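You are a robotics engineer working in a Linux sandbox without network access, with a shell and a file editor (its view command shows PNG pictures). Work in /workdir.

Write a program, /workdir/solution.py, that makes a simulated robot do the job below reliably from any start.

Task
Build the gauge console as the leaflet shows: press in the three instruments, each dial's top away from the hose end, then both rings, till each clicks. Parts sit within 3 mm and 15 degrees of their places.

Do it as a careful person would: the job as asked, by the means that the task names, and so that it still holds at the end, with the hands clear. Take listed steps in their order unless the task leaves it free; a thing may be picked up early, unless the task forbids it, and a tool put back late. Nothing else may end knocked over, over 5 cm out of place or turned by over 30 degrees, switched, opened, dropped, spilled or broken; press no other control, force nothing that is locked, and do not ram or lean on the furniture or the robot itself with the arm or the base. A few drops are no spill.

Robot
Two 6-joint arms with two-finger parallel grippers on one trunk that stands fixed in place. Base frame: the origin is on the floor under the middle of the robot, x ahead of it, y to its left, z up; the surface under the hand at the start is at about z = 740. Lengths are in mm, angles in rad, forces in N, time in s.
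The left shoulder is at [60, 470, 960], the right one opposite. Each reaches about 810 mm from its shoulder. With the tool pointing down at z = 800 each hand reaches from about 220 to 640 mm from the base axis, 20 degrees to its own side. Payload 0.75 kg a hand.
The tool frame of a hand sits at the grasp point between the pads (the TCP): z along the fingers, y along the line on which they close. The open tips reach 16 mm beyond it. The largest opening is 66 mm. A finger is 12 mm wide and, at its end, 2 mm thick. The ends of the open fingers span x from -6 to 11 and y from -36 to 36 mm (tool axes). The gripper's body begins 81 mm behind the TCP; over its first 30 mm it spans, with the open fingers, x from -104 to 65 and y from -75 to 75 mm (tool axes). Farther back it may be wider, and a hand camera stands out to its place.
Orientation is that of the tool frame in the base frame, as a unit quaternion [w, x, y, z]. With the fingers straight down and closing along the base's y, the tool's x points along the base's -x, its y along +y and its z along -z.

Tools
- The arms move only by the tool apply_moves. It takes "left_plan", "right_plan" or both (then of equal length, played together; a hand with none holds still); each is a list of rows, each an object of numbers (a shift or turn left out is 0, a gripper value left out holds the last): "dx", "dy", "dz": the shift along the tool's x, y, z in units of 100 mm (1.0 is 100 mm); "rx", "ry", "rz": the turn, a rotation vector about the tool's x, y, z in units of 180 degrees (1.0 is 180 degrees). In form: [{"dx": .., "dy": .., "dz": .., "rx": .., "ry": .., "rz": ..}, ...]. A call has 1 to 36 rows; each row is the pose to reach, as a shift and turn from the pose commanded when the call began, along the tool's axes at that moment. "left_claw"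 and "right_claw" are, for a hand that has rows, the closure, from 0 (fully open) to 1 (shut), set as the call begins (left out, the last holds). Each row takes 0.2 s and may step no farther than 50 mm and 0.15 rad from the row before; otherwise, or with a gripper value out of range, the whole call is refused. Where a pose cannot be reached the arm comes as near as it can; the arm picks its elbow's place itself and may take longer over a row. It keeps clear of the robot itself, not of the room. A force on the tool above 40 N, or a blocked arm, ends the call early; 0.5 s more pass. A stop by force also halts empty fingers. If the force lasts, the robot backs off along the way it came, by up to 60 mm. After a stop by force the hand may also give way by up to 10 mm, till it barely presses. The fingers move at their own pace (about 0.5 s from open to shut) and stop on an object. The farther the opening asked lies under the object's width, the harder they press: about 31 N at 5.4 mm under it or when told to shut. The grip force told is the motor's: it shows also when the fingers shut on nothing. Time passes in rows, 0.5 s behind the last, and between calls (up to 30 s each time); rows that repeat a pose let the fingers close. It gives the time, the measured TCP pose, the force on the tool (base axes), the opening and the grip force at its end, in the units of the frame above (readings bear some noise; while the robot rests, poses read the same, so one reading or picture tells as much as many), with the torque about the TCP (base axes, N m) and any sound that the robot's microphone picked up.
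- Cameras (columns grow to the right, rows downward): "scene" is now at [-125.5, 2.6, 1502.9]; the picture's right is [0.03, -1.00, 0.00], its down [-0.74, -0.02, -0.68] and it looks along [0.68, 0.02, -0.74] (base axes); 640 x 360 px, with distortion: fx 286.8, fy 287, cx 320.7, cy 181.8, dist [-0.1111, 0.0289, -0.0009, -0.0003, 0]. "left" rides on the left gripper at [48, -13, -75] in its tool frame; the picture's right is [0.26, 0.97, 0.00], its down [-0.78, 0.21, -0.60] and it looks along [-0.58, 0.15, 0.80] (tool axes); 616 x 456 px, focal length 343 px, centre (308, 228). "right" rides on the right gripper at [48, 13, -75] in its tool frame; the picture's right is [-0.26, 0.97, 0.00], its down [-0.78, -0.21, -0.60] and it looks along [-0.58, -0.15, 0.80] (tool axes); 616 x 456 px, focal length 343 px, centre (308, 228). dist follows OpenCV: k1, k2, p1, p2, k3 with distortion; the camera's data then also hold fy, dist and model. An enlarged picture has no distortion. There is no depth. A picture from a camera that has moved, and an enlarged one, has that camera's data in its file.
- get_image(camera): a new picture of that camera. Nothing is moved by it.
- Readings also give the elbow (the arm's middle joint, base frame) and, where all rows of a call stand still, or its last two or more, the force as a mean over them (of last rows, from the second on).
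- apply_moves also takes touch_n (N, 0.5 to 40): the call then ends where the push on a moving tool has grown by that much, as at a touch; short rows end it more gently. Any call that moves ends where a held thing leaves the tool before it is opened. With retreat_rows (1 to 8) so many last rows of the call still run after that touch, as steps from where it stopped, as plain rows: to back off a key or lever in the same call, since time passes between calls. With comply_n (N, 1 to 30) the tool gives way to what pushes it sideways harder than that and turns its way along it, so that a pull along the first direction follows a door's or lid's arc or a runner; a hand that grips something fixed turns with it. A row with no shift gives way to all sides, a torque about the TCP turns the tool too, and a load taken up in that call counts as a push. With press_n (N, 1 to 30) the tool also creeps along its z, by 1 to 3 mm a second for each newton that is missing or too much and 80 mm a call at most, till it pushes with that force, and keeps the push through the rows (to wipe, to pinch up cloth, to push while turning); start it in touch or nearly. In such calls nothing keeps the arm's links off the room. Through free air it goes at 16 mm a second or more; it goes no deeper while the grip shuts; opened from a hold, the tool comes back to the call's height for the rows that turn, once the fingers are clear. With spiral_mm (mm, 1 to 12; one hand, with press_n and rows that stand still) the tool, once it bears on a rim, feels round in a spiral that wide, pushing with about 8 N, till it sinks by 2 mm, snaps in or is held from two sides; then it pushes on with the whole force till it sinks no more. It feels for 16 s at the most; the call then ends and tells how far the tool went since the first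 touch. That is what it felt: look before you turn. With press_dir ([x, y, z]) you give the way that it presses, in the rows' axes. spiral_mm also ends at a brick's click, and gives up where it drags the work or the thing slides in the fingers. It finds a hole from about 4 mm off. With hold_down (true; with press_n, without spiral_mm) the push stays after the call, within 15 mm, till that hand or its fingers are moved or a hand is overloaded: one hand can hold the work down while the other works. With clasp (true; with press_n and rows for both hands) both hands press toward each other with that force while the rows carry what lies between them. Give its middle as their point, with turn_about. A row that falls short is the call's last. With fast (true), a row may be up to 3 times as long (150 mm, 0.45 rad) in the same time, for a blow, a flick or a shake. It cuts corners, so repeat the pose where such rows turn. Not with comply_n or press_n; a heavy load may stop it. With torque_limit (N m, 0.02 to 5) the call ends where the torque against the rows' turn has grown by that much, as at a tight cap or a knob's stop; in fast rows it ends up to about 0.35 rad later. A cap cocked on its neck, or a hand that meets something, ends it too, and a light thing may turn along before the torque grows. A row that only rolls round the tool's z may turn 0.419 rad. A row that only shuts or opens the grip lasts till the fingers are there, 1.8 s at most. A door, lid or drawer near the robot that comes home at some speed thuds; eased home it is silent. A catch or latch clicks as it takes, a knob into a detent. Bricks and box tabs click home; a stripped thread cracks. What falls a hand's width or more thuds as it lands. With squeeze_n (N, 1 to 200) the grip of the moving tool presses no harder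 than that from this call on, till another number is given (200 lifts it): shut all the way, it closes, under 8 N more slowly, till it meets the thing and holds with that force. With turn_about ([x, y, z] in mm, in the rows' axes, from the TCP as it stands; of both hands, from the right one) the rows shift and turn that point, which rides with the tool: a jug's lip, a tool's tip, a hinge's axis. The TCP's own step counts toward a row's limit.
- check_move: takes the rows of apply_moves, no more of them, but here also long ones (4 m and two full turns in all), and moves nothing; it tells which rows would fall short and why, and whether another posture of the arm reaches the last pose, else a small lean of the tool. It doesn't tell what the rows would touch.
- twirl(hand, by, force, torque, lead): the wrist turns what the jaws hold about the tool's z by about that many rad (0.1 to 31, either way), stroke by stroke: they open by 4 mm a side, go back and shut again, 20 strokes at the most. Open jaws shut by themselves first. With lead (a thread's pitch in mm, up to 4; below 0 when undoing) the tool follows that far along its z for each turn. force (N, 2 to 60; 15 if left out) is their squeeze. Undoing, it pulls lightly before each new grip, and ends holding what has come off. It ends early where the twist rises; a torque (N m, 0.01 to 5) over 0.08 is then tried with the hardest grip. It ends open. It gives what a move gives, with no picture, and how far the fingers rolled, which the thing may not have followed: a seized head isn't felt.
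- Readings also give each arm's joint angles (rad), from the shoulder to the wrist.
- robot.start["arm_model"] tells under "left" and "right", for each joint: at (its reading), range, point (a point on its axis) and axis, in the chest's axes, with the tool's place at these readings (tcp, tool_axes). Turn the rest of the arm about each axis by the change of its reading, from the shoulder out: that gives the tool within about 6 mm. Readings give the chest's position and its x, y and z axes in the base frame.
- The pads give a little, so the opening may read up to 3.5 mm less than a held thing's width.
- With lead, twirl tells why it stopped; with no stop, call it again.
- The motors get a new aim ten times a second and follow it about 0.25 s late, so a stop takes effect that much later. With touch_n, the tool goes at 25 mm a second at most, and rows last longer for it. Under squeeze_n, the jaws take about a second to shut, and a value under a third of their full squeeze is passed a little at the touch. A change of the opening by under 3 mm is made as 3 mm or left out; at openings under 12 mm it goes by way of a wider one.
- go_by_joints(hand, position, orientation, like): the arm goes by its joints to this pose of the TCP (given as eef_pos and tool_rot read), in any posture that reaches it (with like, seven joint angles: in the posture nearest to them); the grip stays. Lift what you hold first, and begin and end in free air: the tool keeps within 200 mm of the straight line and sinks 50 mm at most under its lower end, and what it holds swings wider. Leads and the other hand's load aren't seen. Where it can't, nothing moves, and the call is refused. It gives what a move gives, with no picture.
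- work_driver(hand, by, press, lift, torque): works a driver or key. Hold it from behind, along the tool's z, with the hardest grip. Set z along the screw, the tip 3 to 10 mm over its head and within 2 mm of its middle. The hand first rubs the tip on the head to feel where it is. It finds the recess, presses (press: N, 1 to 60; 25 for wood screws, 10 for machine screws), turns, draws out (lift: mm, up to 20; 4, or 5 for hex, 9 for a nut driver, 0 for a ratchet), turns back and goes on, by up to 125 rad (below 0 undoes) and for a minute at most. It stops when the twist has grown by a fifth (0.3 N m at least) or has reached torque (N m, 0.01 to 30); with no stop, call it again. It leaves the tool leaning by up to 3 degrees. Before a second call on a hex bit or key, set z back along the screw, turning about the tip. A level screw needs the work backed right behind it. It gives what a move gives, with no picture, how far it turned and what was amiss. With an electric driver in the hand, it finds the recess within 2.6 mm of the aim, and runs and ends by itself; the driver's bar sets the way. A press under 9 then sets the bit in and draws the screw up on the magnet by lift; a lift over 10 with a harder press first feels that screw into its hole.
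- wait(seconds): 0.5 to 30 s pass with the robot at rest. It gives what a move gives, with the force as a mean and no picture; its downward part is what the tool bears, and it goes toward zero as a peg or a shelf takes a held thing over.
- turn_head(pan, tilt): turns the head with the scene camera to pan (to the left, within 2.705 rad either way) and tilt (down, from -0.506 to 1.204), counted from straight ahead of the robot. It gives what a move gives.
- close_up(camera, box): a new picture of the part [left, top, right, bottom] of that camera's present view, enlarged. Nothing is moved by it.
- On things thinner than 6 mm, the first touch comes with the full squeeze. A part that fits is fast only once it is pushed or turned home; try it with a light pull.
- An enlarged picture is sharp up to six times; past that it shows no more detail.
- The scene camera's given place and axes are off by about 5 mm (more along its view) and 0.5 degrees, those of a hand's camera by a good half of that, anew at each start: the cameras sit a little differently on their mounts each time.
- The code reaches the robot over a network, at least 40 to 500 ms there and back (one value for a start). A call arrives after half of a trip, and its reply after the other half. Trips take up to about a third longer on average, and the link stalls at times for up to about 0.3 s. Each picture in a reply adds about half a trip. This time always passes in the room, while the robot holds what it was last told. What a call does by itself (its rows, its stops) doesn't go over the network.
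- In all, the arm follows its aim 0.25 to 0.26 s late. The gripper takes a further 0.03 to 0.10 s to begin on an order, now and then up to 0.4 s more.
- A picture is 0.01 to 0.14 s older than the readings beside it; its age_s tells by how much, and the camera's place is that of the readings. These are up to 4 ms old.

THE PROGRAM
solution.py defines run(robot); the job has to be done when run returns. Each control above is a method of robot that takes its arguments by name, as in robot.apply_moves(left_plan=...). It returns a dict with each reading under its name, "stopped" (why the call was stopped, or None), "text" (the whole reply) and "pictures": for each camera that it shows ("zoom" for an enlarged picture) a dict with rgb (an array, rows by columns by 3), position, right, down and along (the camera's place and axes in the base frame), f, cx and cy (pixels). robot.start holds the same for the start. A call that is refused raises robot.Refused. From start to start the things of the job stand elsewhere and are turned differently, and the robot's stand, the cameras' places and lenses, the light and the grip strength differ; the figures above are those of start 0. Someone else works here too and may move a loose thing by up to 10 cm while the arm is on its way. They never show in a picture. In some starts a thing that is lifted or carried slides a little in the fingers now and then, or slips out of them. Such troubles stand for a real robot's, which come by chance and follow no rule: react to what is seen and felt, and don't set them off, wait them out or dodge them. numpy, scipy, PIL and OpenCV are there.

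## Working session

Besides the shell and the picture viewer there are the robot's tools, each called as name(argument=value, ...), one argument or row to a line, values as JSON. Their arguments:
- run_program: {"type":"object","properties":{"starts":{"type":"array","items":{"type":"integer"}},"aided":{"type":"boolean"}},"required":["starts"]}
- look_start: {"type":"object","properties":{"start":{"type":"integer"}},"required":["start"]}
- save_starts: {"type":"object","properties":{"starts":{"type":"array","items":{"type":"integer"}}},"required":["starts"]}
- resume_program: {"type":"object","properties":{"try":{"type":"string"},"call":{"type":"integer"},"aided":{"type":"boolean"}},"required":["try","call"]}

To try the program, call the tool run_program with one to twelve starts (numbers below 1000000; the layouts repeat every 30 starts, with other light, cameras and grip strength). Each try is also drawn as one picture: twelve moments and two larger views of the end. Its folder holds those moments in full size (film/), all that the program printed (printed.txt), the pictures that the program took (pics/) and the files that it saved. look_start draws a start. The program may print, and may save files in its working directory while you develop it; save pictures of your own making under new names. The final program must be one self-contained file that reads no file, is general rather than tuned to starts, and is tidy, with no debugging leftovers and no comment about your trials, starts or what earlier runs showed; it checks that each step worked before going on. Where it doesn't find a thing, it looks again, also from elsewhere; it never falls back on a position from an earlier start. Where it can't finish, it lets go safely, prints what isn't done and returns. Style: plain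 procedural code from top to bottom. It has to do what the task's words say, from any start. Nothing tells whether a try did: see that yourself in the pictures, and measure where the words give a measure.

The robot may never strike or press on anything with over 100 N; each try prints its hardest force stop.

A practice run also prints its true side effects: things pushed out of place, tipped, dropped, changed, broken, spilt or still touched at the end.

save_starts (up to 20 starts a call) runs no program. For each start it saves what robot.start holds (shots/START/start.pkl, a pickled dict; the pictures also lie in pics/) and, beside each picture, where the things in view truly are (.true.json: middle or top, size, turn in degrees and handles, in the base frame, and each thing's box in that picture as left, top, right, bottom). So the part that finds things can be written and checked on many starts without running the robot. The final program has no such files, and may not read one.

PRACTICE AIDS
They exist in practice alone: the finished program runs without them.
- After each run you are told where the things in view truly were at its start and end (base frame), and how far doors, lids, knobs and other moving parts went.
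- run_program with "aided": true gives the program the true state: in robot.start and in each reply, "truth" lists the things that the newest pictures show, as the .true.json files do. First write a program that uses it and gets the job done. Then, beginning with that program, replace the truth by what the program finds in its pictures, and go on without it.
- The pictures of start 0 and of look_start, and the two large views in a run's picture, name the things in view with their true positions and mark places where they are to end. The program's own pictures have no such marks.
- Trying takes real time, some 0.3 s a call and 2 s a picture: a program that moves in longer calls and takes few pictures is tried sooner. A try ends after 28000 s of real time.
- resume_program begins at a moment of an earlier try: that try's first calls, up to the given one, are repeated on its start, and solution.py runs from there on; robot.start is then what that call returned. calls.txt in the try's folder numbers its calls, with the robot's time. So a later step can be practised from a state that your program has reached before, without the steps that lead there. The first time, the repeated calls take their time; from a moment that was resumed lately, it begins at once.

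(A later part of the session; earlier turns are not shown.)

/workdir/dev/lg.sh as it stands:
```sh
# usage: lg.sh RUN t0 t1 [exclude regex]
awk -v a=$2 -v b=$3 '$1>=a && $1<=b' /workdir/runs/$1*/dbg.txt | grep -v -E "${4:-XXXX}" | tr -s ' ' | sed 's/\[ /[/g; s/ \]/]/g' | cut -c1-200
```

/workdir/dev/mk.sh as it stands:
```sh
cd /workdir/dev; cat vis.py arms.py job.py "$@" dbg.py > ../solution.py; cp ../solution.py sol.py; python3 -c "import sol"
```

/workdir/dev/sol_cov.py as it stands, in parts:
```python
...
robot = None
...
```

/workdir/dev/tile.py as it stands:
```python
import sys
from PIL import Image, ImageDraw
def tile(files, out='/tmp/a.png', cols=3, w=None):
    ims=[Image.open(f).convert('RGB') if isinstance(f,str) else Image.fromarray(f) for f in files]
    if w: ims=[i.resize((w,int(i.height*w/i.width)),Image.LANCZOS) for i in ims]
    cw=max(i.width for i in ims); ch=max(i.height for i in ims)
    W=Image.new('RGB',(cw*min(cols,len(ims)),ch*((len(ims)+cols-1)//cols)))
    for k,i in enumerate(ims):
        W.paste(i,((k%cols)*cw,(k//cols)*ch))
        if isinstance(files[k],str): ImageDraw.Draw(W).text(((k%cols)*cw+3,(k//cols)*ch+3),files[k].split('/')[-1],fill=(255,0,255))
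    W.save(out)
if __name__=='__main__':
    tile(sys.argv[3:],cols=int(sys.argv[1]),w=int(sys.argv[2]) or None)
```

View /tmp/a.png

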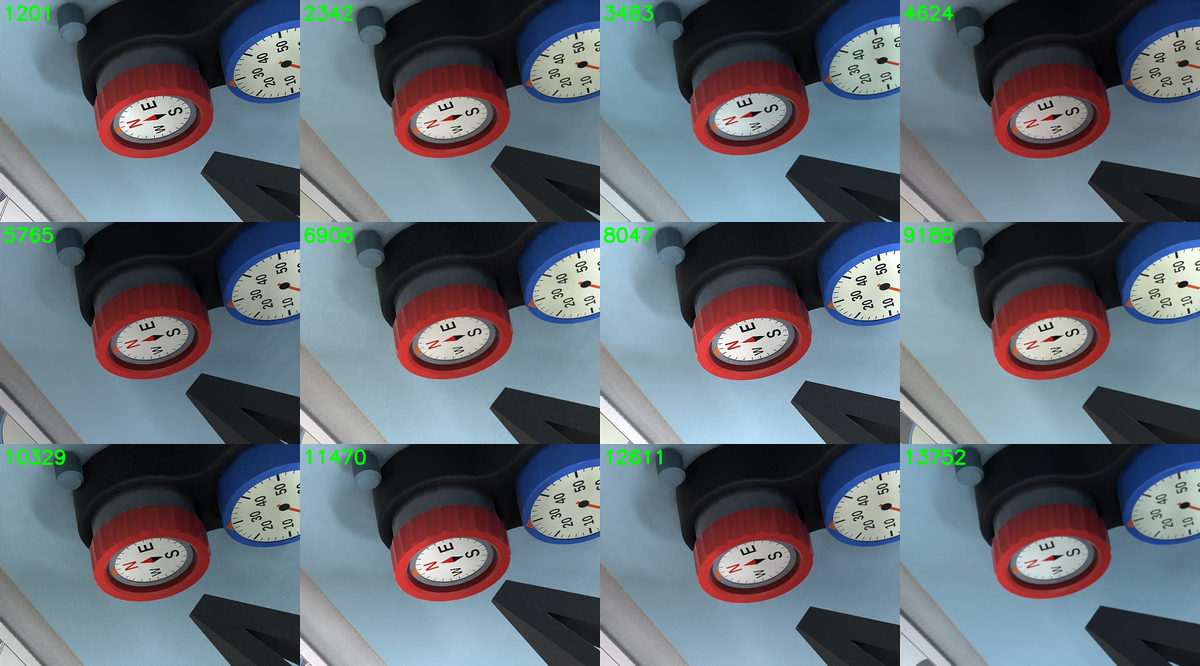

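```bash
cd /workdir/runs; ls 032_start6906/pics/*.png | wc -l; python3 - <<'E'
import glob,re
for d in sorted(glob.glob('032_start*'),key=lambda s:int(s.split('start')[1])):
    C=[l.split() for l in open(d+'/calls.txt')]; s=''.join({'apply_moves':'m','close_up':'c','go_by_joints':'J','get_image':'i','turn_head':'t','wait':'W'}[c[3]] for c in C)
    k=s.index('J',s.rindex('i')); parts=re.findall(r'J+[^J]*',s[k:])
    print(d[9:],'waits',[c[1] for c in C if c[3]=='wait'],' '.join('%dJ%d'%(p.count('J'),len(p)-p.count('J')) for p in parts))
E
```

```text
101
1201 waits [] 1J33 2J36 2J17 1J36 2J35 2J18 1J33 2J0
2342 waits [] 1J32 2J5 1J33 2J17 1J34 2J32 2J18 1J35 2J0
3483 waits [] 1J34 2J5 1J35 2J17 1J32 2J34 2J18 1J35 2J0
4624 waits [] 1J15 1J1 2J32 2J33 2J18 1J35 2J35 2J18 1J34 2J0
5765 waits ['202.9'] 1J34 2J31 2J18 1J34 2J36 2J18 1J34 2J0
6906 waits ['356.3'] 1J34 2J36 1J25 1J18 1J34 2J35 2J19 1J36 2J0
8047 waits [] 1J31 2J34 2J18 1J35 2J36 2J18 1J31 2J0
9188 waits [] 1J32 2J32 2J17 1J32 2J38 2J18 1J34 2J0
10329 waits [] 1J33 2J37 2J17 1J35 2J5 1J36 2J18 1J35 2J0
11470 waits [] 1J32 2J32 2J18 1J32 2J32 2J18 1J35 2J0
12611 waits [] 1J31 2J18 1J32 2J18 1J35 2J38 2J18 1J32 2J0
13752 waits [] 1J32 2J33 2J17 1J36 2J44 2J18 1J33 2J0
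```

```bash
cd /workdir/dev; python3 - <<'E'
import glob,json,cv2,numpy as np
from tile import tile
def pics(s):
    d='../runs/032_start%d'%s; C=[l.split() for l in open(d+'/calls.txt')]
    shots=[c for c in C if c[3] in('close_up','get_image')]; ps=sorted(glob.glob(d+'/pics/*.png'))
    return C,shots,ps
ims=[]
def add(s,lo,hi,n):
    C,shots,ps=pics(s); ps=ps[len(ps)-len(shots):]
    sel=[(c,p) for c,p in zip(shots,ps) if lo<=int(c[0])<=hi][-n:]
    for c,p in sel:
        im=cv2.imread(p)[:,:,::-1].copy(); im=cv2.resize(im,(616,456)); cv2.putText(im,'%d %ss'%(s,c[1]),(6,44),0,1.4,(0,255,0),3); ims.append(im)
for s,k,n in ((4624,2,5),(6906,3,10)):
    C,_,_=pics(s); last_i=max(int(c[0]) for c in C if c[3]=='get_image'); J=[int(c[0]) for i,c in enumerate(C) if c[3]=='go_by_joints' and int(c[0])>last_i and C[i-1][3]!='go_by_joints']
    add(s,J[k-2],J[k]+(3 if s==4624 else 0),n)
tile(ims,cols=5,w=250)
E
```

```text
(no output)
```

View /tmp/a.png

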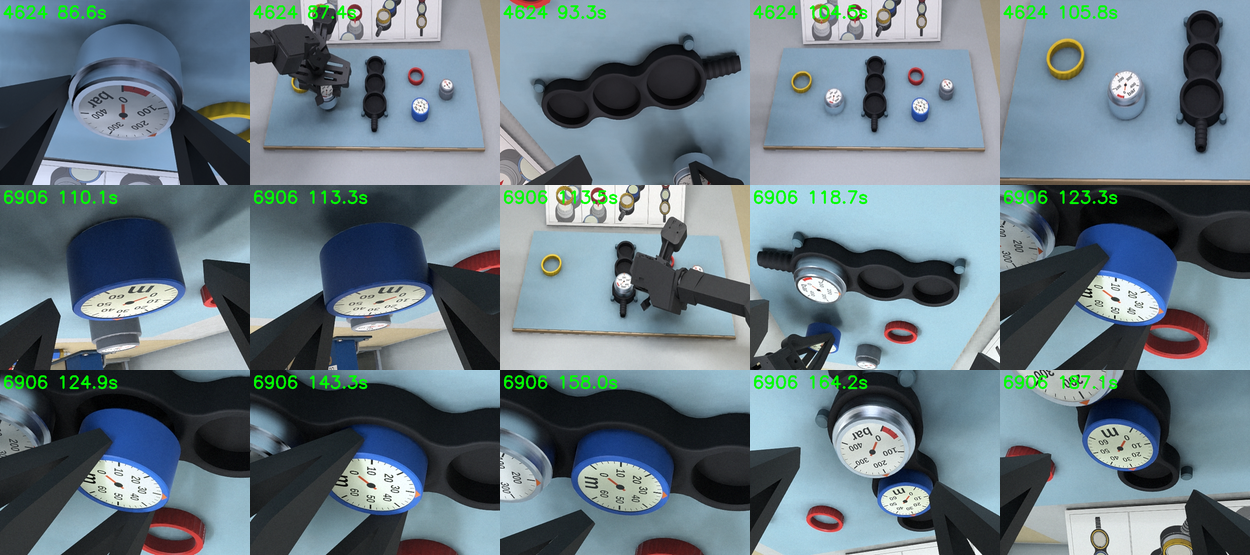

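```bash
cd /workdir/dev; cp ../solution.py final_032.py; sh mk.sh
```

```text
(no output)
```

run_program(
  starts=[6906],
  aided=true,
)

```text
start 6906: the program ran to its end; ended at 382 s after 251 calls; force stops 0; side effects: none; picture: runs/033_start6906/film.png
truly, at the start (base frame, mm): pressure gauge capsule middle [530.0, 145.0, 765.0], turned -40.0 degrees; depth gauge capsule middle [510.0, -100.0, 763.0], turned -155.0 degrees; compass capsule middle [565.0, -175.0, 765.0], turned -60.0 degrees; gauge guard ring middle [590.0, 225.0, 756.0], turned 90.0 degrees; compass bezel middle [610.0, -95.0, 756.0], turned 90.0 degrees; blue hose middle [502.0, -405.0, 744.0]; console boot middle [560.0, 20.0, 760.0], turned -90.0 degrees; blue hose plug middle [607.0, -373.0, 747.0], turned -90.0 degrees; console job board middle [565.0, 20.0, 750.0], turned -90.0 degrees; blue hose plug middle [607.0, -437.0, 747.0], turned -90.0 degrees; red hose middle [502.0, -523.0, 744.0]
truly, at the end (base frame, mm): pressure gauge capsule middle [523.0, 20.0, 772.0], turned -90.0 degrees; depth gauge capsule middle [581.0, 21.0, 769.0], turned -89.0 degrees; compass capsule middle [633.0, 21.0, 772.0], turned -91.0 degrees; gauge guard ring middle [523.0, 20.0, 785.0], turned 66.0 degrees; compass bezel middle [633.0, 21.0, 784.0], turned 95.0 degrees; blue hose middle [502.0, -405.0, 744.0]; red hose middle [502.0, -523.0, 744.0]; blue hose plug middle [607.0, -373.0, 747.0], turned -90.0 degrees; red hose plug middle [607.0, -555.0, 747.0], turned -90.0 degrees; green hose middle [502.0, -641.0, 744.0]; green hose plug middle [607.0, -609.0, 747.0], turned -90.0 degrees; console boot middle [558.0, 20.0, 760.0], turned -90.0 degrees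; console job board middle [565.0, 20.0, 750.0], turned -90.0 degrees
The console is built.
```

```bash
cd /workdir/dev; cp final_032.py ../solution.py; python3 sm.py 033; sh lg.sh 033_start6906 120 160 "mv|spots|slide|sink|grip" | cut -c1-130; awk '$2>143 && $2<215' ../runs/032_start6906/calls.txt | awk '{printf "%s%s ", substr($4,1,1), $2}'; echo; cat ../runs/02[389]*/dbg.txt ../runs/03*/dbg.txt | grep " bear .*snap" | sed 's/[][,]/ /g' | awk '{n[$3]++} END {for (k in n) print "asked",k,"snaps",n[k]}' | sort -k2 -n | tr '\n' ';'
```

```text
6906  | Pl@50 h..gaa-i2(S 17.7 r0.10) | Dr@95 h...ga----i2(S 19.5 r0.05) | Crs@158 h...g | Cl@188 h...ga---i1(S 22.4 r0.04) | Gl@246 h..ga---i3(S 18.5 r0.24) | Brs@296 h..g | Bl@322 h...ga----i3(S 16.6 r0.10) | t=381.9 cpu 31.33
 122.3 at [-0.53 -0.25 6.77 0.17 0.36 -0.12] T[585 21 794] -90 5
 141.1 in [-0.36 -0.07 1.64 0.3 -0.44 -0.13] T[582 19 770] -90 1
 142.9 bear 12 [1.1, 2.6, 13.0] 44.50 room 0.077 None
 144.3 bear 17 [-2.1, -1.7, 15.5] 44.50 room 0.067 None
 145.8 ! apply_moves None [] {'heard': 'snap'}
 145.8 bear 21 [3.6, 2.7, 19.5] 44.50 room 0.051 snap
 147.4 bear 13 [-2.5, -1.7, 16.9] 44.50 room 0.070 None
 149.4 bear 5 [-3.5, -3.6, 4.4] 44.50 room 0.101 None
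 153.5 seated ['snap', 'snap'] [-1.01 0.01 1.35 0.09 -0.13 -0.34] T[582 19 769] -90 0
 158.3 PLAN compass right stage ease 17.2 lean 10 [565.93 -173.9 751.] [504.5 -97.52 751.] 30 -30
a143.2 c143.3 a145.0 a146.3 a147.7 a149.1 a150.2 a152.4 a154.0 a155.6 a157.9 c158.0 g160.4 a164.2 c164.2 a166.4 a168.3 a169.9 a171.1 a172.8 a174.0 a175.2 a176.6 a177.9 a179.3 a181.5 a183.0 a184.8 a187.0 c187.1 a189.6 a191.6 a193.4 a194.6 a196.1 a197.7 a199.2 a201.2 g203.4 c203.5 c203.9 a209.9 c210.0 a212.3 c212.3 a214.4 c214.5 
asked 21 snaps 59;asked 25 snaps 81;
```

```bash
cd /workdir/dev; awk '$2>149 && $2<158 {printf "%s@%s ", $1, $2}' ../runs/032_start6906/calls.txt; cat > ../solution.py <<'E'
def run(robot):
    s = robot.start
    print("HEARD", s.get("heard"), s.get("stopped"), s["time"], s["right_contact_force"], s["right_gripper_width"], s["right_eef_pos"])
    print([(t["name"][:5], t["centre"], t.get("tilt")) for t in robot.get_image(camera="left").get("truth", []) if "gauge capsule" in t["name"]])
E
```

```text
101@149.1 102@150.2 103@152.4 104@154.0 105@155.6 106@157.9 
```

```bash
cd /workdir; cp solution.py dev/probe_last.py; cat dev/probe_last.py; cp dev/final_032.py solution.py; wc solution.py; md5sum solution.py dev/final_032.py; ls; ls tries 2>/dev/null | tail -30
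```

```text
def run(robot):
    s = robot.start
    print("HEARD", s.get("heard"), s.get("stopped"), s["time"], s["right_contact_force"], s["right_gripper_width"], s["right_eef_pos"])
    print([(t["name"][:5], t["centre"], t.get("tilt")) for t in robot.get_image(camera="left").get("truth", []) if "gauge capsule" in t["name"]])
 1312  8801 62140 solution.py
c9fc842dd6bc7b71bd5b8070f87042eb  solution.py
c9fc842dd6bc7b71bd5b8070f87042eb  dev/final_032.py
dev
pics
runs
shots
solution.py
start0
```

```bash
cd /workdir; ls runs | tail -20; cut -c1-200 runs/032_start6906/calls.txt | sed -n 85,150p
```

```text
030_start54
030_start55
030_start56
030_start57
030_start58
031_start59
031_start60
032_start10329
032_start11470
032_start1201
032_start12611
032_start13752
032_start2342
032_start3483
032_start4624
032_start5765
032_start6906
032_start8047
032_start9188
033_start6906
85 118.7 s close_up
86 123.2 s apply_moves
87 123.3 s close_up
88 124.8 s apply_moves
89 124.9 s close_up
90 127.4 s apply_moves
91 131.3 s apply_moves
92 135.3 s apply_moves
93 139.1 s apply_moves
94 140.7 s apply_moves
95 142.1 s apply_moves
96 143.2 s apply_moves
97 143.3 s close_up
98 145.0 s apply_moves
99 146.3 s apply_moves
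100 147.7 s apply_moves
101 149.1 s apply_moves
102 150.2 s apply_moves
103 152.4 s apply_moves
104 154.0 s apply_moves
105 155.6 s apply_moves
106 157.9 s apply_moves
107 158.0 s close_up
108 160.4 s go_by_joints
109 164.2 s apply_moves
110 164.2 s close_up
111 166.4 s apply_moves
112 168.3 s apply_moves
113 169.9 s apply_moves
114 171.1 s apply_moves
115 172.8 s apply_moves
116 174.0 s apply_moves
117 175.2 s apply_moves
118 176.6 s apply_moves
119 177.9 s apply_moves
120 179.3 s apply_moves
121 181.5 s apply_moves
122 183.0 s apply_moves
123 184.8 s apply_moves
124 187.0 s apply_moves
125 187.1 s close_up
126 189.6 s apply_moves
127 191.6 s apply_moves
128 193.4 s apply_moves
129 194.6 s apply_moves
130 196.1 s apply_moves
131 197.7 s apply_moves
132 199.2 s apply_moves
133 201.2 s apply_moves
134 203.4 s go_by_joints
135 203.5 s close_up
136 203.9 s close_up
137 209.9 s apply_moves
138 210.0 s close_up
139 212.3 s apply_moves
140 212.3 s close_up
141 214.4 s apply_moves
142 214.5 s close_up
143 216.2 s apply_moves
144 217.6 s apply_moves
145 217.6 s close_up
146 217.8 s close_up
147 222.0 s apply_moves
148 222.1 s close_up
149 223.6 s apply_moves
150 225.1 s apply_moves
```

```bash
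cd /workdir; sed -n 1,420p solution.py
```

```text
"""Build the gauge console: three instruments, then both rings, each pressed home till it clicks.

The head camera finds the boot and the loose parts. Each arm learns the errors of its readings by sighting the boot.
One hand then grips a part, lines it up under the other hand's camera, works it in and presses it.
Lengths are in mm, angles in rad and forces in N; a pose is a 4 x 4 matrix in the base frame.
"""
import re

import cv2
import numpy as np
from scipy.optimize import least_squares
from scipy.spatial.transform import Rotation as Rot

UP = np.array([0.0, 0.0, 1.0])
HANDS = ("left", "right")

# The boot: its origin lies under the cup nearest the hose end, and its x points away from that end.
BOARD_Z = 751.0
CUP_X, CUP_R = (0.0, 58.0, 110.0), (26.0, 23.0, 20.0)
CUP_WALL, CUP_FLOOR, BOOT_H = 5.2, 6.3, 17.1

# The parts in the leaflet's order: radii, height, cup, depth of the way in, colour and the dial's main ticks in degrees.
PARTS = {
    "pressure gauge": dict(r=26.0, h=29.0, neck=23.0, dial=19.7, cup=0, entry=10.8, hue=(1.1, 0.1, -0.9),
                           ticks=np.arange(-2, 3) * 67.5),
    "depth gauge": dict(r=23.0, h=24.0, neck=23.0, dial=19.63, cup=1, entry=10.8, hue=(1.0, 1.0, 0.0),
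                        ticks=np.arange(-3, 4) * 45.0),
    "compass": dict(r=20.0, h=29.0, neck=17.0, dial=13.75, cup=2, entry=10.8, hue=(1.0, 1.0, 1.0), ticks=[]),
    "guard ring": dict(r=27.6, h=11.0, bore=23.2, cup=0, entry=8.0, hue=(1.0, 0.5, -1.5)),
    "compass bezel": dict(r=22.05, h=11.0, bore=17.3, cup=2, entry=8.0, hue=(1.0, -0.5, -0.5)),
}
SHOULDER_H = 21.0  # height of the step on an instrument on which its ring sits
CELL = 1.5  # size of a cell in a map of the board
TIP = 0.09  # tilt with which a part is led into its seat

# The arms: points of the hand in its tool frame, and how each moving joint sags, sticks and springs.
GRIP = np.array([3.0, 0.0, 11.5])
FINGERTIP = np.array([7.8, 0.0, 17.5])
JOINTS = [0, 1, 3, 4, 5, 6]
SAG = np.array([0, 38, 26, 15, 15, 0]) / 1e6
PLAY = np.array([0.0017, 0.0165, 0.007, 0.004, 0.0035, 0.004])
STILL = np.array([0.0004, 0.0007, 0.001, 0.004, 0.002, 0.004])
STIFFNESS = np.array([140.0, 265.0, 240.0, 60.0, 110.0, 10.0])

# The grips that are weighed: the fingers' lean from the part's axis, and their heading round it.
LEANS = np.radians(np.arange(10.0, 57.0, 2.0))[:, None]
ANY_LEANS = np.radians(np.arange(-175.0, 181.0, 5.0))[:, None]
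HEADINGS = np.radians(np.arange(-180.0, 180.0, 6.0))

machine = None  # the robot
now = {}  # the latest readings
arm = {}  # each arm's model, fitted errors and present aim
world = {}  # the head camera, the boot, the board and the last plain picture of it
loose = {}  # where each loose part was last seen
fitted = []  # the parts in the boot
sounds = []  # the snaps and pops heard


# ---------------------------------------------------------------- geometry

def frame(R=np.eye(3), t=(0, 0, 0)):
    T = np.eye(4)
    T[:3, :3], T[:3, 3] = R, t
    return T


def turn(v):
    return cv2.Rodrigues(np.asarray(v, float))[0]


def upright(p, yaw=0.0):
    return frame(turn(UP * yaw), p)


def carry(T, P):
    return np.asarray(P, float) @ T[:3, :3].T + T[:3, 3]


def inv(T):
    return frame(T[:3, :3].T, -T[:3, :3].T @ T[:3, 3])


def nudge(T, x):
    return frame(turn(x[3:]) @ T[:3, :3], T[:3, 3] + x[:3])


def shifted(T, d):
    return frame(T[:3, :3], T[:3, 3] + d)


def gap(A, B):
    """The shift and the turn that take pose B to pose A."""
    return np.r_[A[:3, 3] - B[:3, 3], Rot.from_matrix(A[:3, :3] @ B[:3, :3].T).as_rotvec()]


def squared(M):
    U, _, V = np.linalg.svd(M)
    return U @ V


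def size(v):
    return np.linalg.norm(v, axis=-1)


def unit(v):
    return v / (size(v)[..., None] + 1e-12)


def wrap(a):
    return (a + np.pi) % (2 * np.pi) - np.pi


def yaw_of(T):
    return np.arctan2(T[1, 0] - T[0, 1], T[0, 0] + T[1, 1])


def tilt_of(T):
    return np.arccos(np.clip(T[2, 2], -1, 1))


def levelled(T):
    return upright(T[:3, 3], yaw_of(T))


def settled(T):
    """The pose of a lying part: level unless it is plainly tilted."""
    return levelled(T) if tilt_of(T) < 0.1 else T


def spun(T, yaw):
    """The pose turned about its own z to this yaw."""
    return T @ upright((0, 0, 0), yaw - yaw_of(T))


def tipped(T, about, v):
    """The pose turned by the rotation vector v about a point."""
    R = turn(v)
    return frame(R, about - R @ about) @ T


def line(A, B, step):
    """Poses on the straight way from A to B, about step mm apart."""
    d = gap(B, A)
    n = int(max(1, np.ceil(size(d[:3]) / step), np.ceil(size(d[3:]) / 0.25)))
    return [nudge(A, d * k / n) for k in range(1, n + 1)]


def leaning(heading, lean):
    """Tool axes with the fingers leaning by lean from straight down toward heading, closing level."""
    angles = np.stack(np.broadcast_arrays(heading, np.pi - lean), -1)
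    return Rot.from_euler("ZY", angles.reshape(-1, 2)).as_matrix().reshape(angles.shape[:-1] + (3, 3))


def seat_of(name, boot):
    """Where the middle of the part's underside belongs, with x toward its dial's top."""
    part = PARTS[name]
    return boot @ upright((CUP_X[part["cup"]], 0, CUP_FLOOR + SHOULDER_H * ("bore" in part)))


def middle_of(name, T):
    return carry(T, UP * PARTS[name]["h"] / 2)


def rims_of(name, T):
    return carry(T, np.vstack([rays(16) * PARTS[name]["r"] + UP * z for z in (0, PARTS[name]["h"])]))


def missing():
    return [name for name in PARTS if name not in fitted]


def whereabouts():
    return {**loose, **{name: seat_of(name, world["boot"]) for name in fitted}}


# ---------------------------------------------------------------- pictures

def camera_of(pic):
    return frame(squared(np.array([pic["right"], pic["down"], pic["along"]]).T), pic["position"])


def view_of(pic, pose):
    """A picture together with the best known pose of its camera."""
    rgb = np.asarray(pic["rgb"], np.float32)
    return dict(rgb=rgb, soft=cv2.GaussianBlur(np.sqrt(rgb * 255), (0, 0), 0.8), pose=pose,
                f=pic["f"], centre=np.array([pic["cx"], pic["cy"]]) - 0.5)


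def project(view, P):
    Q = carry(inv(view["pose"]), P)
    return Q[..., :2] / np.maximum(Q[..., 2:], 1.0) * view["f"] + view["centre"]


def sample(image, uv):
    flat = uv.reshape(-1, uv.shape[-2], 2).astype(np.float32)
    out = cv2.remap(image, flat[..., 0], flat[..., 1], cv2.INTER_LINEAR, borderMode=cv2.BORDER_REPLICATE)
    return out.reshape(uv.shape[:-1] + image.shape[2:])


def inside(view, uv, rim=3):
    return ((uv > rim) & (uv < np.array(view["rgb"].shape[1::-1]) - 1 - rim)).all(-1)


def rays(n=72):
    a = (np.arange(n) + 0.5) * 2 * np.pi / n
    return np.c_[np.cos(a), np.sin(a), 0 * a]


def outline(name, eye, marks=True):
    """Edges of a thing seen from eye (its own frame): rows of point, tangent, outward way, colour step."""
    rows, u = [], rays()
    t = np.cross(UP, u)
    light = np.ones(3)

    def add(P, along, out, step, keep=slice(None)):
        rows.append(np.hstack([np.broadcast_to(a, P.shape) for a in (P, along, out, step)])[keep])

    def rim(r, z, out, up, step, x=0.0, bevel=0.7, keep=True, crease=False):
        P = u * (r - out * bevel) + [x, 0, z - up * bevel]
        sight = unit(eye - P)
        side, face = (sight * u).sum(1) * out, sight[:, 2] * up
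        n = unit(np.cross(sight, t))
        n *= np.sign((n * (u * out + UP * up)).sum(1))[:, None]
        if crease:
            add(P + bevel * unit(u * out + UP * up), t, UP * up - u * out, step, (side > 0.3) & (face > 0.1) & keep)
        else:
            add(P + bevel * n, t, n, step, (side * face < 0) & (abs(side) > 0.05) & keep)

    def wall(r, z0, z1, step, x=0.0):
        d = eye[:2] - [x, 0]
        if size(d) > 1.3 * r:
            for side in (-1, 1):
                a = np.arctan2(d[1], d[0]) + side * np.arccos(r / size(d))
                out = np.array([np.cos(a), np.sin(a), 0])
                if name != "boot" or abs(out[0]) < 0.4 or (out[0] > 0 and x == CUP_X[2]):
                    add(out * r + [x, 0, 0] + np.outer(np.arange(z0, z1, 2.0), UP), UP, out, step)

    def seen_through(r, z, top, mouth, x=0.0):
        P = u * r + [0, 0, z]
        return size((P + (eye - [x, 0, 0] - P) * (top - z) / (eye[2] - z))[:, :2]) < mouth - 1

    if name == "fingers":
        back = np.arange(1.0, 20.0)[:, None]
        for side in (-1, 1):
            add([7.8, side * 35.1, 17.5] + back * [0.21, side * 0.42, -1], [0.21, side * 0.42, -1], [0, side, 0.3], -light)
            add([-1.7, side * 33, 17.5] + back * [-0.21, 0, -1], [-0.21, 0, -1], [-1, 0, 0], -light)
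            add([-1.0, side * 33, 17.5] + back[::2] * [0.4, 0, 0], [1, 0, 0], UP, -light)
        return np.vstack(rows)
    if name == "boot":
        for k, (x, r) in enumerate(zip(CUP_X, CUP_R)):
            free = ((u[:, 0] < 0.45) | (k == 2)) & (u[:, 0] > (-0.9 if k == 0 else -0.45))
            rim(r + CUP_WALL, BOOT_H, 1, 1, -light, x, 0.0, free)
            rim(r + CUP_WALL, 0, 1, -1, -light, x, 1.5, free)
            wall(r + CUP_WALL, 3, 16, -light, x)
            if k not in [PARTS[done]["cup"] for done in fitted]:
                rim(r + 0.33, BOOT_H, -1, 1, -light, x, 0.1, crease=True)
                add(u * (r + 0.33) + [x, 0, CUP_FLOOR], t, u, light, seen_through(r, CUP_FLOOR, BOOT_H, r - 1, x))
        return np.vstack(rows)
    part = PARTS[name]
    r, h, hue = part["r"], part["h"], np.array(part["hue"])
    if "bore" in part:
        bore = part["bore"]
        rim(r, h, 1, 1, hue)
        rim(r, 0, 1, -1, hue)
        wall(r, 1.5, h - 1, hue)
        rim(bore, h, -1, 1, hue, bevel=1.35, keep=seen_through(bore, h, 0, bore))
        rim(bore, 0, -1, -1, hue, bevel=1.5, keep=seen_through(bore, 0, h, bore))
        rim(bore, h - 1, -1, 1, -light, bevel=0.0, crease=True)
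        return np.vstack(rows)
    dial, neck = part["dial"], part["neck"]
    if eye[2] > h + 0.07 * size(eye[:2]):
        far = ((eye - u * dial) * u).sum(1) < 0
        add(u * dial + np.outer(h - 0.5 * far, UP), t, u, hue)
        if marks and len(part["ticks"]):
            add(u[::6] * 2.0 + UP * (h - 0.5), t[::6], u[::6], -light)
            for a in np.radians(part["ticks"]):
                out, side = np.array([np.cos(a), np.sin(a), 0]), np.array([-np.sin(a), np.cos(a), 0])
                for s in (-1, 1):
                    add(np.outer([16.3, 18.0], out) + s * 0.5 * side + UP * (h - 0.5), out, s * side, -light)
    rim(neck, h, 1, 1, 0 * light, bevel=1.4)
    rim(r, 0, 1, -1, 0 * light, bevel=2.0)
    rim(r, 0, 1, -1, 0 * light, bevel=1.0, crease=True)
    wall(r, 2, SHOULDER_H - 1, 0 * light)
    if neck < r:
        wall(neck, h - 5, h - 1, 0 * light)
        rim(r, SHOULDER_H, 1, 1, 0 * light, bevel=1.0,
            keep=~seen_through(r, SHOULDER_H, h, neck + 2) & ~seen_through(r, SHOULDER_H, h - 4, neck + 2))
    return np.vstack(rows)


def edges_in(view, name, T, marks=True):
    """The model's edges at pose T: its rows, where they fall in the picture, and their normals there."""
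    E = outline(name, carry(inv(T), view["pose"][:3, 3]), marks)
    if name in PARTS:
        Q = carry(inv(world["boot"]) @ T, E[:, :3])
        sunk = (Q[:, 2] < BOOT_H + 1) & (np.hypot(Q[:, :1] - CUP_X, Q[:, 1:2]) < np.add(CUP_R, CUP_WALL)).any(1)
        E = E[~sunk] if sunk.mean() < 0.5 else E
    uv, ahead, out = (project(view, carry(T, E[:, :3] + 0.1 * d)) for d in (0, E[:, 3:6], E[:, 6:9]))
    n = unit((ahead - uv)[:, ::-1] * [1, -1])
    n *= np.sign((n * (out - uv)).sum(1))[:, None]
    return E, uv, n


def find_edges(view, uv, n, step, reach):
    """How far along its normal the picture's edge lies from each model edge, and how strong it is."""
    s = np.arange(-reach - 1, reach + 1.01, 0.5)
    t = n[:, ::-1] * [-1, 1]
    across = sum(sample(view["soft"], uv[:, None] + s[:, None] * n[:, None] + k * t[:, None]) for k in (-1.5, 0, 1.5)) / 3
    drop, s = across[:, :-2] - across[:, 2:], s[1:-1]
    m = size(drop) * ((drop * step[:, None]).sum(2) >= 0)
    k = np.argmax((m * np.exp(-0.5 * (s / reach) ** 2))[:, 1:-1], 1) + 1
    a, b, c = (m[np.arange(len(k)), k + j] for j in (-1, 0, 1))
    peak = (b >= a) & (b >= c) & inside(view, uv)
    return s[k] + 0.25 * np.clip((a - c) / np.minimum(a - 2 * b + c, -1e-6), -2, 2), b * peak


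def search(view, name, T, reach, scales=(1.0,), rolls=(0.0,)):
    """Slide the model over the picture by up to reach mm; the pose where its edges fit best."""
    C = view["pose"]
    px = view["f"] / size(T[:3, 3] - C[:3, 3])
    blur = max(1.0, px * np.clip(0.7, reach / 100, reach / 30))
    image = cv2.GaussianBlur(view["soft"], (0, 0), blur)
    gx, gy = (cv2.Sobel(image, -1, a, 1 - a) * blur / 8 for a in (1, 0))
    steps = np.arange(-reach * px, reach * px + 1, 1.4 * blur)
    shifts = np.stack(np.meshgrid(steps, steps), -1).reshape(-1, 2)
    best = (-1.0, T, np.zeros(2))
    for scale in scales:
        for roll in rolls:
            sight = T[:3, 3] - C[:3, 3]
            guess = frame(turn(unit(sight) * roll) @ T[:3, :3], C[:3, 3] + sight * scale)
            E, uv, n = edges_in(view, name, guess, marks=False)
            E, uv, n = (a[::max(1, len(E) // 70)] for a in (E, uv, n))
            if len(E) < 8:
                continue
            at = uv + shifts[:, None]
            x, y = sample(gx, at), sample(gy, at)
            across, along = size(x * n[:, :1] + y * n[:, 1:]), size(x * n[:, 1:] - y * n[:, :1])
            right_way = ((x * n[:, :1] + y * n[:, 1:]) * E[:, 9:]).sum(2) <= 0
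            score = (np.sqrt(np.clip(across - along, 0, 12)) * right_way * inside(view, at)).mean(1)
            if score.max() > best[0]:
                best = (score.max(), guess, shifts[score.argmax()])
    _, guess, shift = best
    Q = carry(inv(C), guess[:3, 3])
    swing = np.cross(unit(Q), unit(Q + np.r_[shift * Q[2] / view["f"], 0]))
    return C @ frame(turn(swing)) @ inv(C) @ guess


def refine(view, name, T, prior, spread, reaches=(1.8, 1.2, 0.8, 0.5, 0.4, 0.4)):
    """Fit the pose to the picture's edges, held to prior by spread; the pose and the share of edges that agree."""
    share, pull = 0.0, np.diag(1 / np.square(spread))
    pull[3:, 3:] = prior[:3, :3] @ pull[3:, 3:] @ prior[:3, :3].T
    for reach_mm in reaches:
        E, uv, n = edges_in(view, name, T)
        E, uv, n = (a[inside(view, uv)] for a in (E, uv, n))
        if len(E) < 20:
            return T, 0.0
        reach = max(2.0, reach_mm * view["f"] / size(T[:3, 3] - view["pose"][:3, 3]))
        d, strength = find_edges(view, uv, n, E[:, 9:], reach)
        tiny = np.diag([0.01] * 3 + [0.0005] * 3)
        A = np.array([((project(view, carry(nudge(T, x), E[:, :3])) - uv) * n).sum(1) / x.sum() for x in tiny]).T / reach
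        b, w, x = d / reach, np.clip((strength - 1.5) / 6, 0, 1), np.zeros(6)
        for width in (0.8, 0.5, 0.3, 0.25, 0.25):
            k = w / (1 + ((b - A @ x) / width) ** 2) ** 2 / 0.4 ** 2
            x = np.linalg.solve(A.T * k @ A + pull, A.T * k @ b + pull @ gap(prior, T))
        T = nudge(T, x)
        share = np.mean((abs(b - A @ x) < 0.5) * (w > 0.2))
    return T, share


def dial_top(view, name, T, within):
    """The pose turned by up to within so that its x points at the orange mark on the rim, and how plain the mark is."""
    part, u = PARTS[name], rays(180)
    P = u[None] * (part["dial"] + np.array([0.6, 1.1, 1.6]))[:, None, None] + UP * part["h"]
    rgb = sample(view["rgb"], project(view, carry(T, P)))
    orange = ((rgb[..., 0] - rgb[..., 2]) / (rgb.max(2) + 20)).mean(0)
    orange = cv2.GaussianBlur(np.tile(orange, 3)[None], (0, 0), 1.5)[0, 180:360] - np.median(orange)
    orange *= u[:, 0] >= np.cos(within)
    mark = u[orange.argmax()]
    middle = (u * (np.maximum(orange - 0.6 * orange.max(), 0) * (u @ mark > 0.9))[:, None]).sum(0)
    return T @ upright((0, 0, 0), np.arctan2(middle[1], middle[0])), orange.max()


def fit_part(view, name, guesses, reach, spread, within):
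    """The part's best pose in the picture within reach mm and within rad of the guesses, and the share of edges that agree."""
    part, fits = PARTS[name], []
    others = [middle_of(each, T) for each, T in whereabouts().items() if each != name and "dial" in part and "dial" in PARTS[each]]
    for guess in guesses:
        for T in (guess, search(view, name, guess, reach, (1, 0.88, 0.94, 1.07) if reach > 15 else (1,))):
            T, _ = refine(view, name, T, guess, np.r_[spread, 0.001], (1.2, 0.8) if T is guess else (2.5, 1.8, 1.2, 0.8))
            dial_shows = "dial" in part and unit(view["pose"][:3, 3] - T[:3, 3]) @ T[:3, 2] > 0.35
            marked, plain = dial_top(view, name, T, within) if dial_shows and within else (T, 1.0)
            T = marked if plain > 0.1 else T
            prior = guess @ upright((0, 0, 0), yaw_of(inv(guess) @ T))
            T, share = refine(view, name, T, prior, np.r_[spread, 0.03], (1.2, 0.8, 0.5, 0.4))
            fits.append((T, share * (plain > 0.1 or within < 1) * all(size(middle_of(name, T) - P) > 22 for P in others)))
        if max(fits[0][1], fits[1][1]) > 0.5:
            break
    return max(fits, key=lambda fit: fit[1])


def likeness(view, name, T):
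    """How far the picture bears the pose out: the part is near the board, a ring shows its colour, an underside is blank."""
    part = PARTS[name]
    if not -8 < rims_of(name, T)[:, 2].min() - BOARD_Z < 45:
        return 0.0
    if "bore" in part:
        rgb = sample(view["rgb"], project(view, carry(T, rays() * (part["r"] - 2) + UP * part["h"] / 2)))
        tint = (rgb - rgb.mean(1, keepdims=True)) @ unit(np.array(part["hue"])) / (rgb.max(1) + 10)
        return min(1.0, np.mean(tint > 0.25) / 0.7) * (T[2, 2] > -0.1)
    grey = sample(view["soft"], project(view, carry(T, rays() * np.arange(1, part["r"] - 5)[:, None, None]))).mean(2)
    underside_shows = unit(view["pose"][:3, 3] - T[:3, 3]) @ T[:3, 2] < -0.35
    return float(not underside_shows or np.percentile(grey, 2) > 0.85 * np.median(grey))


def from_above(view, middle, z):
    """The picture redrawn as a map of the level z around middle, and the place of each of its cells."""
    x, y = np.meshgrid(np.arange(-230, 230, CELL), np.arange(-420, 420, CELL), indexing="ij")
    P = np.stack([x + middle[0], y + middle[1], np.full(x.shape, z)], -1)
    return sample(view["rgb"], project(view, P)), P
```

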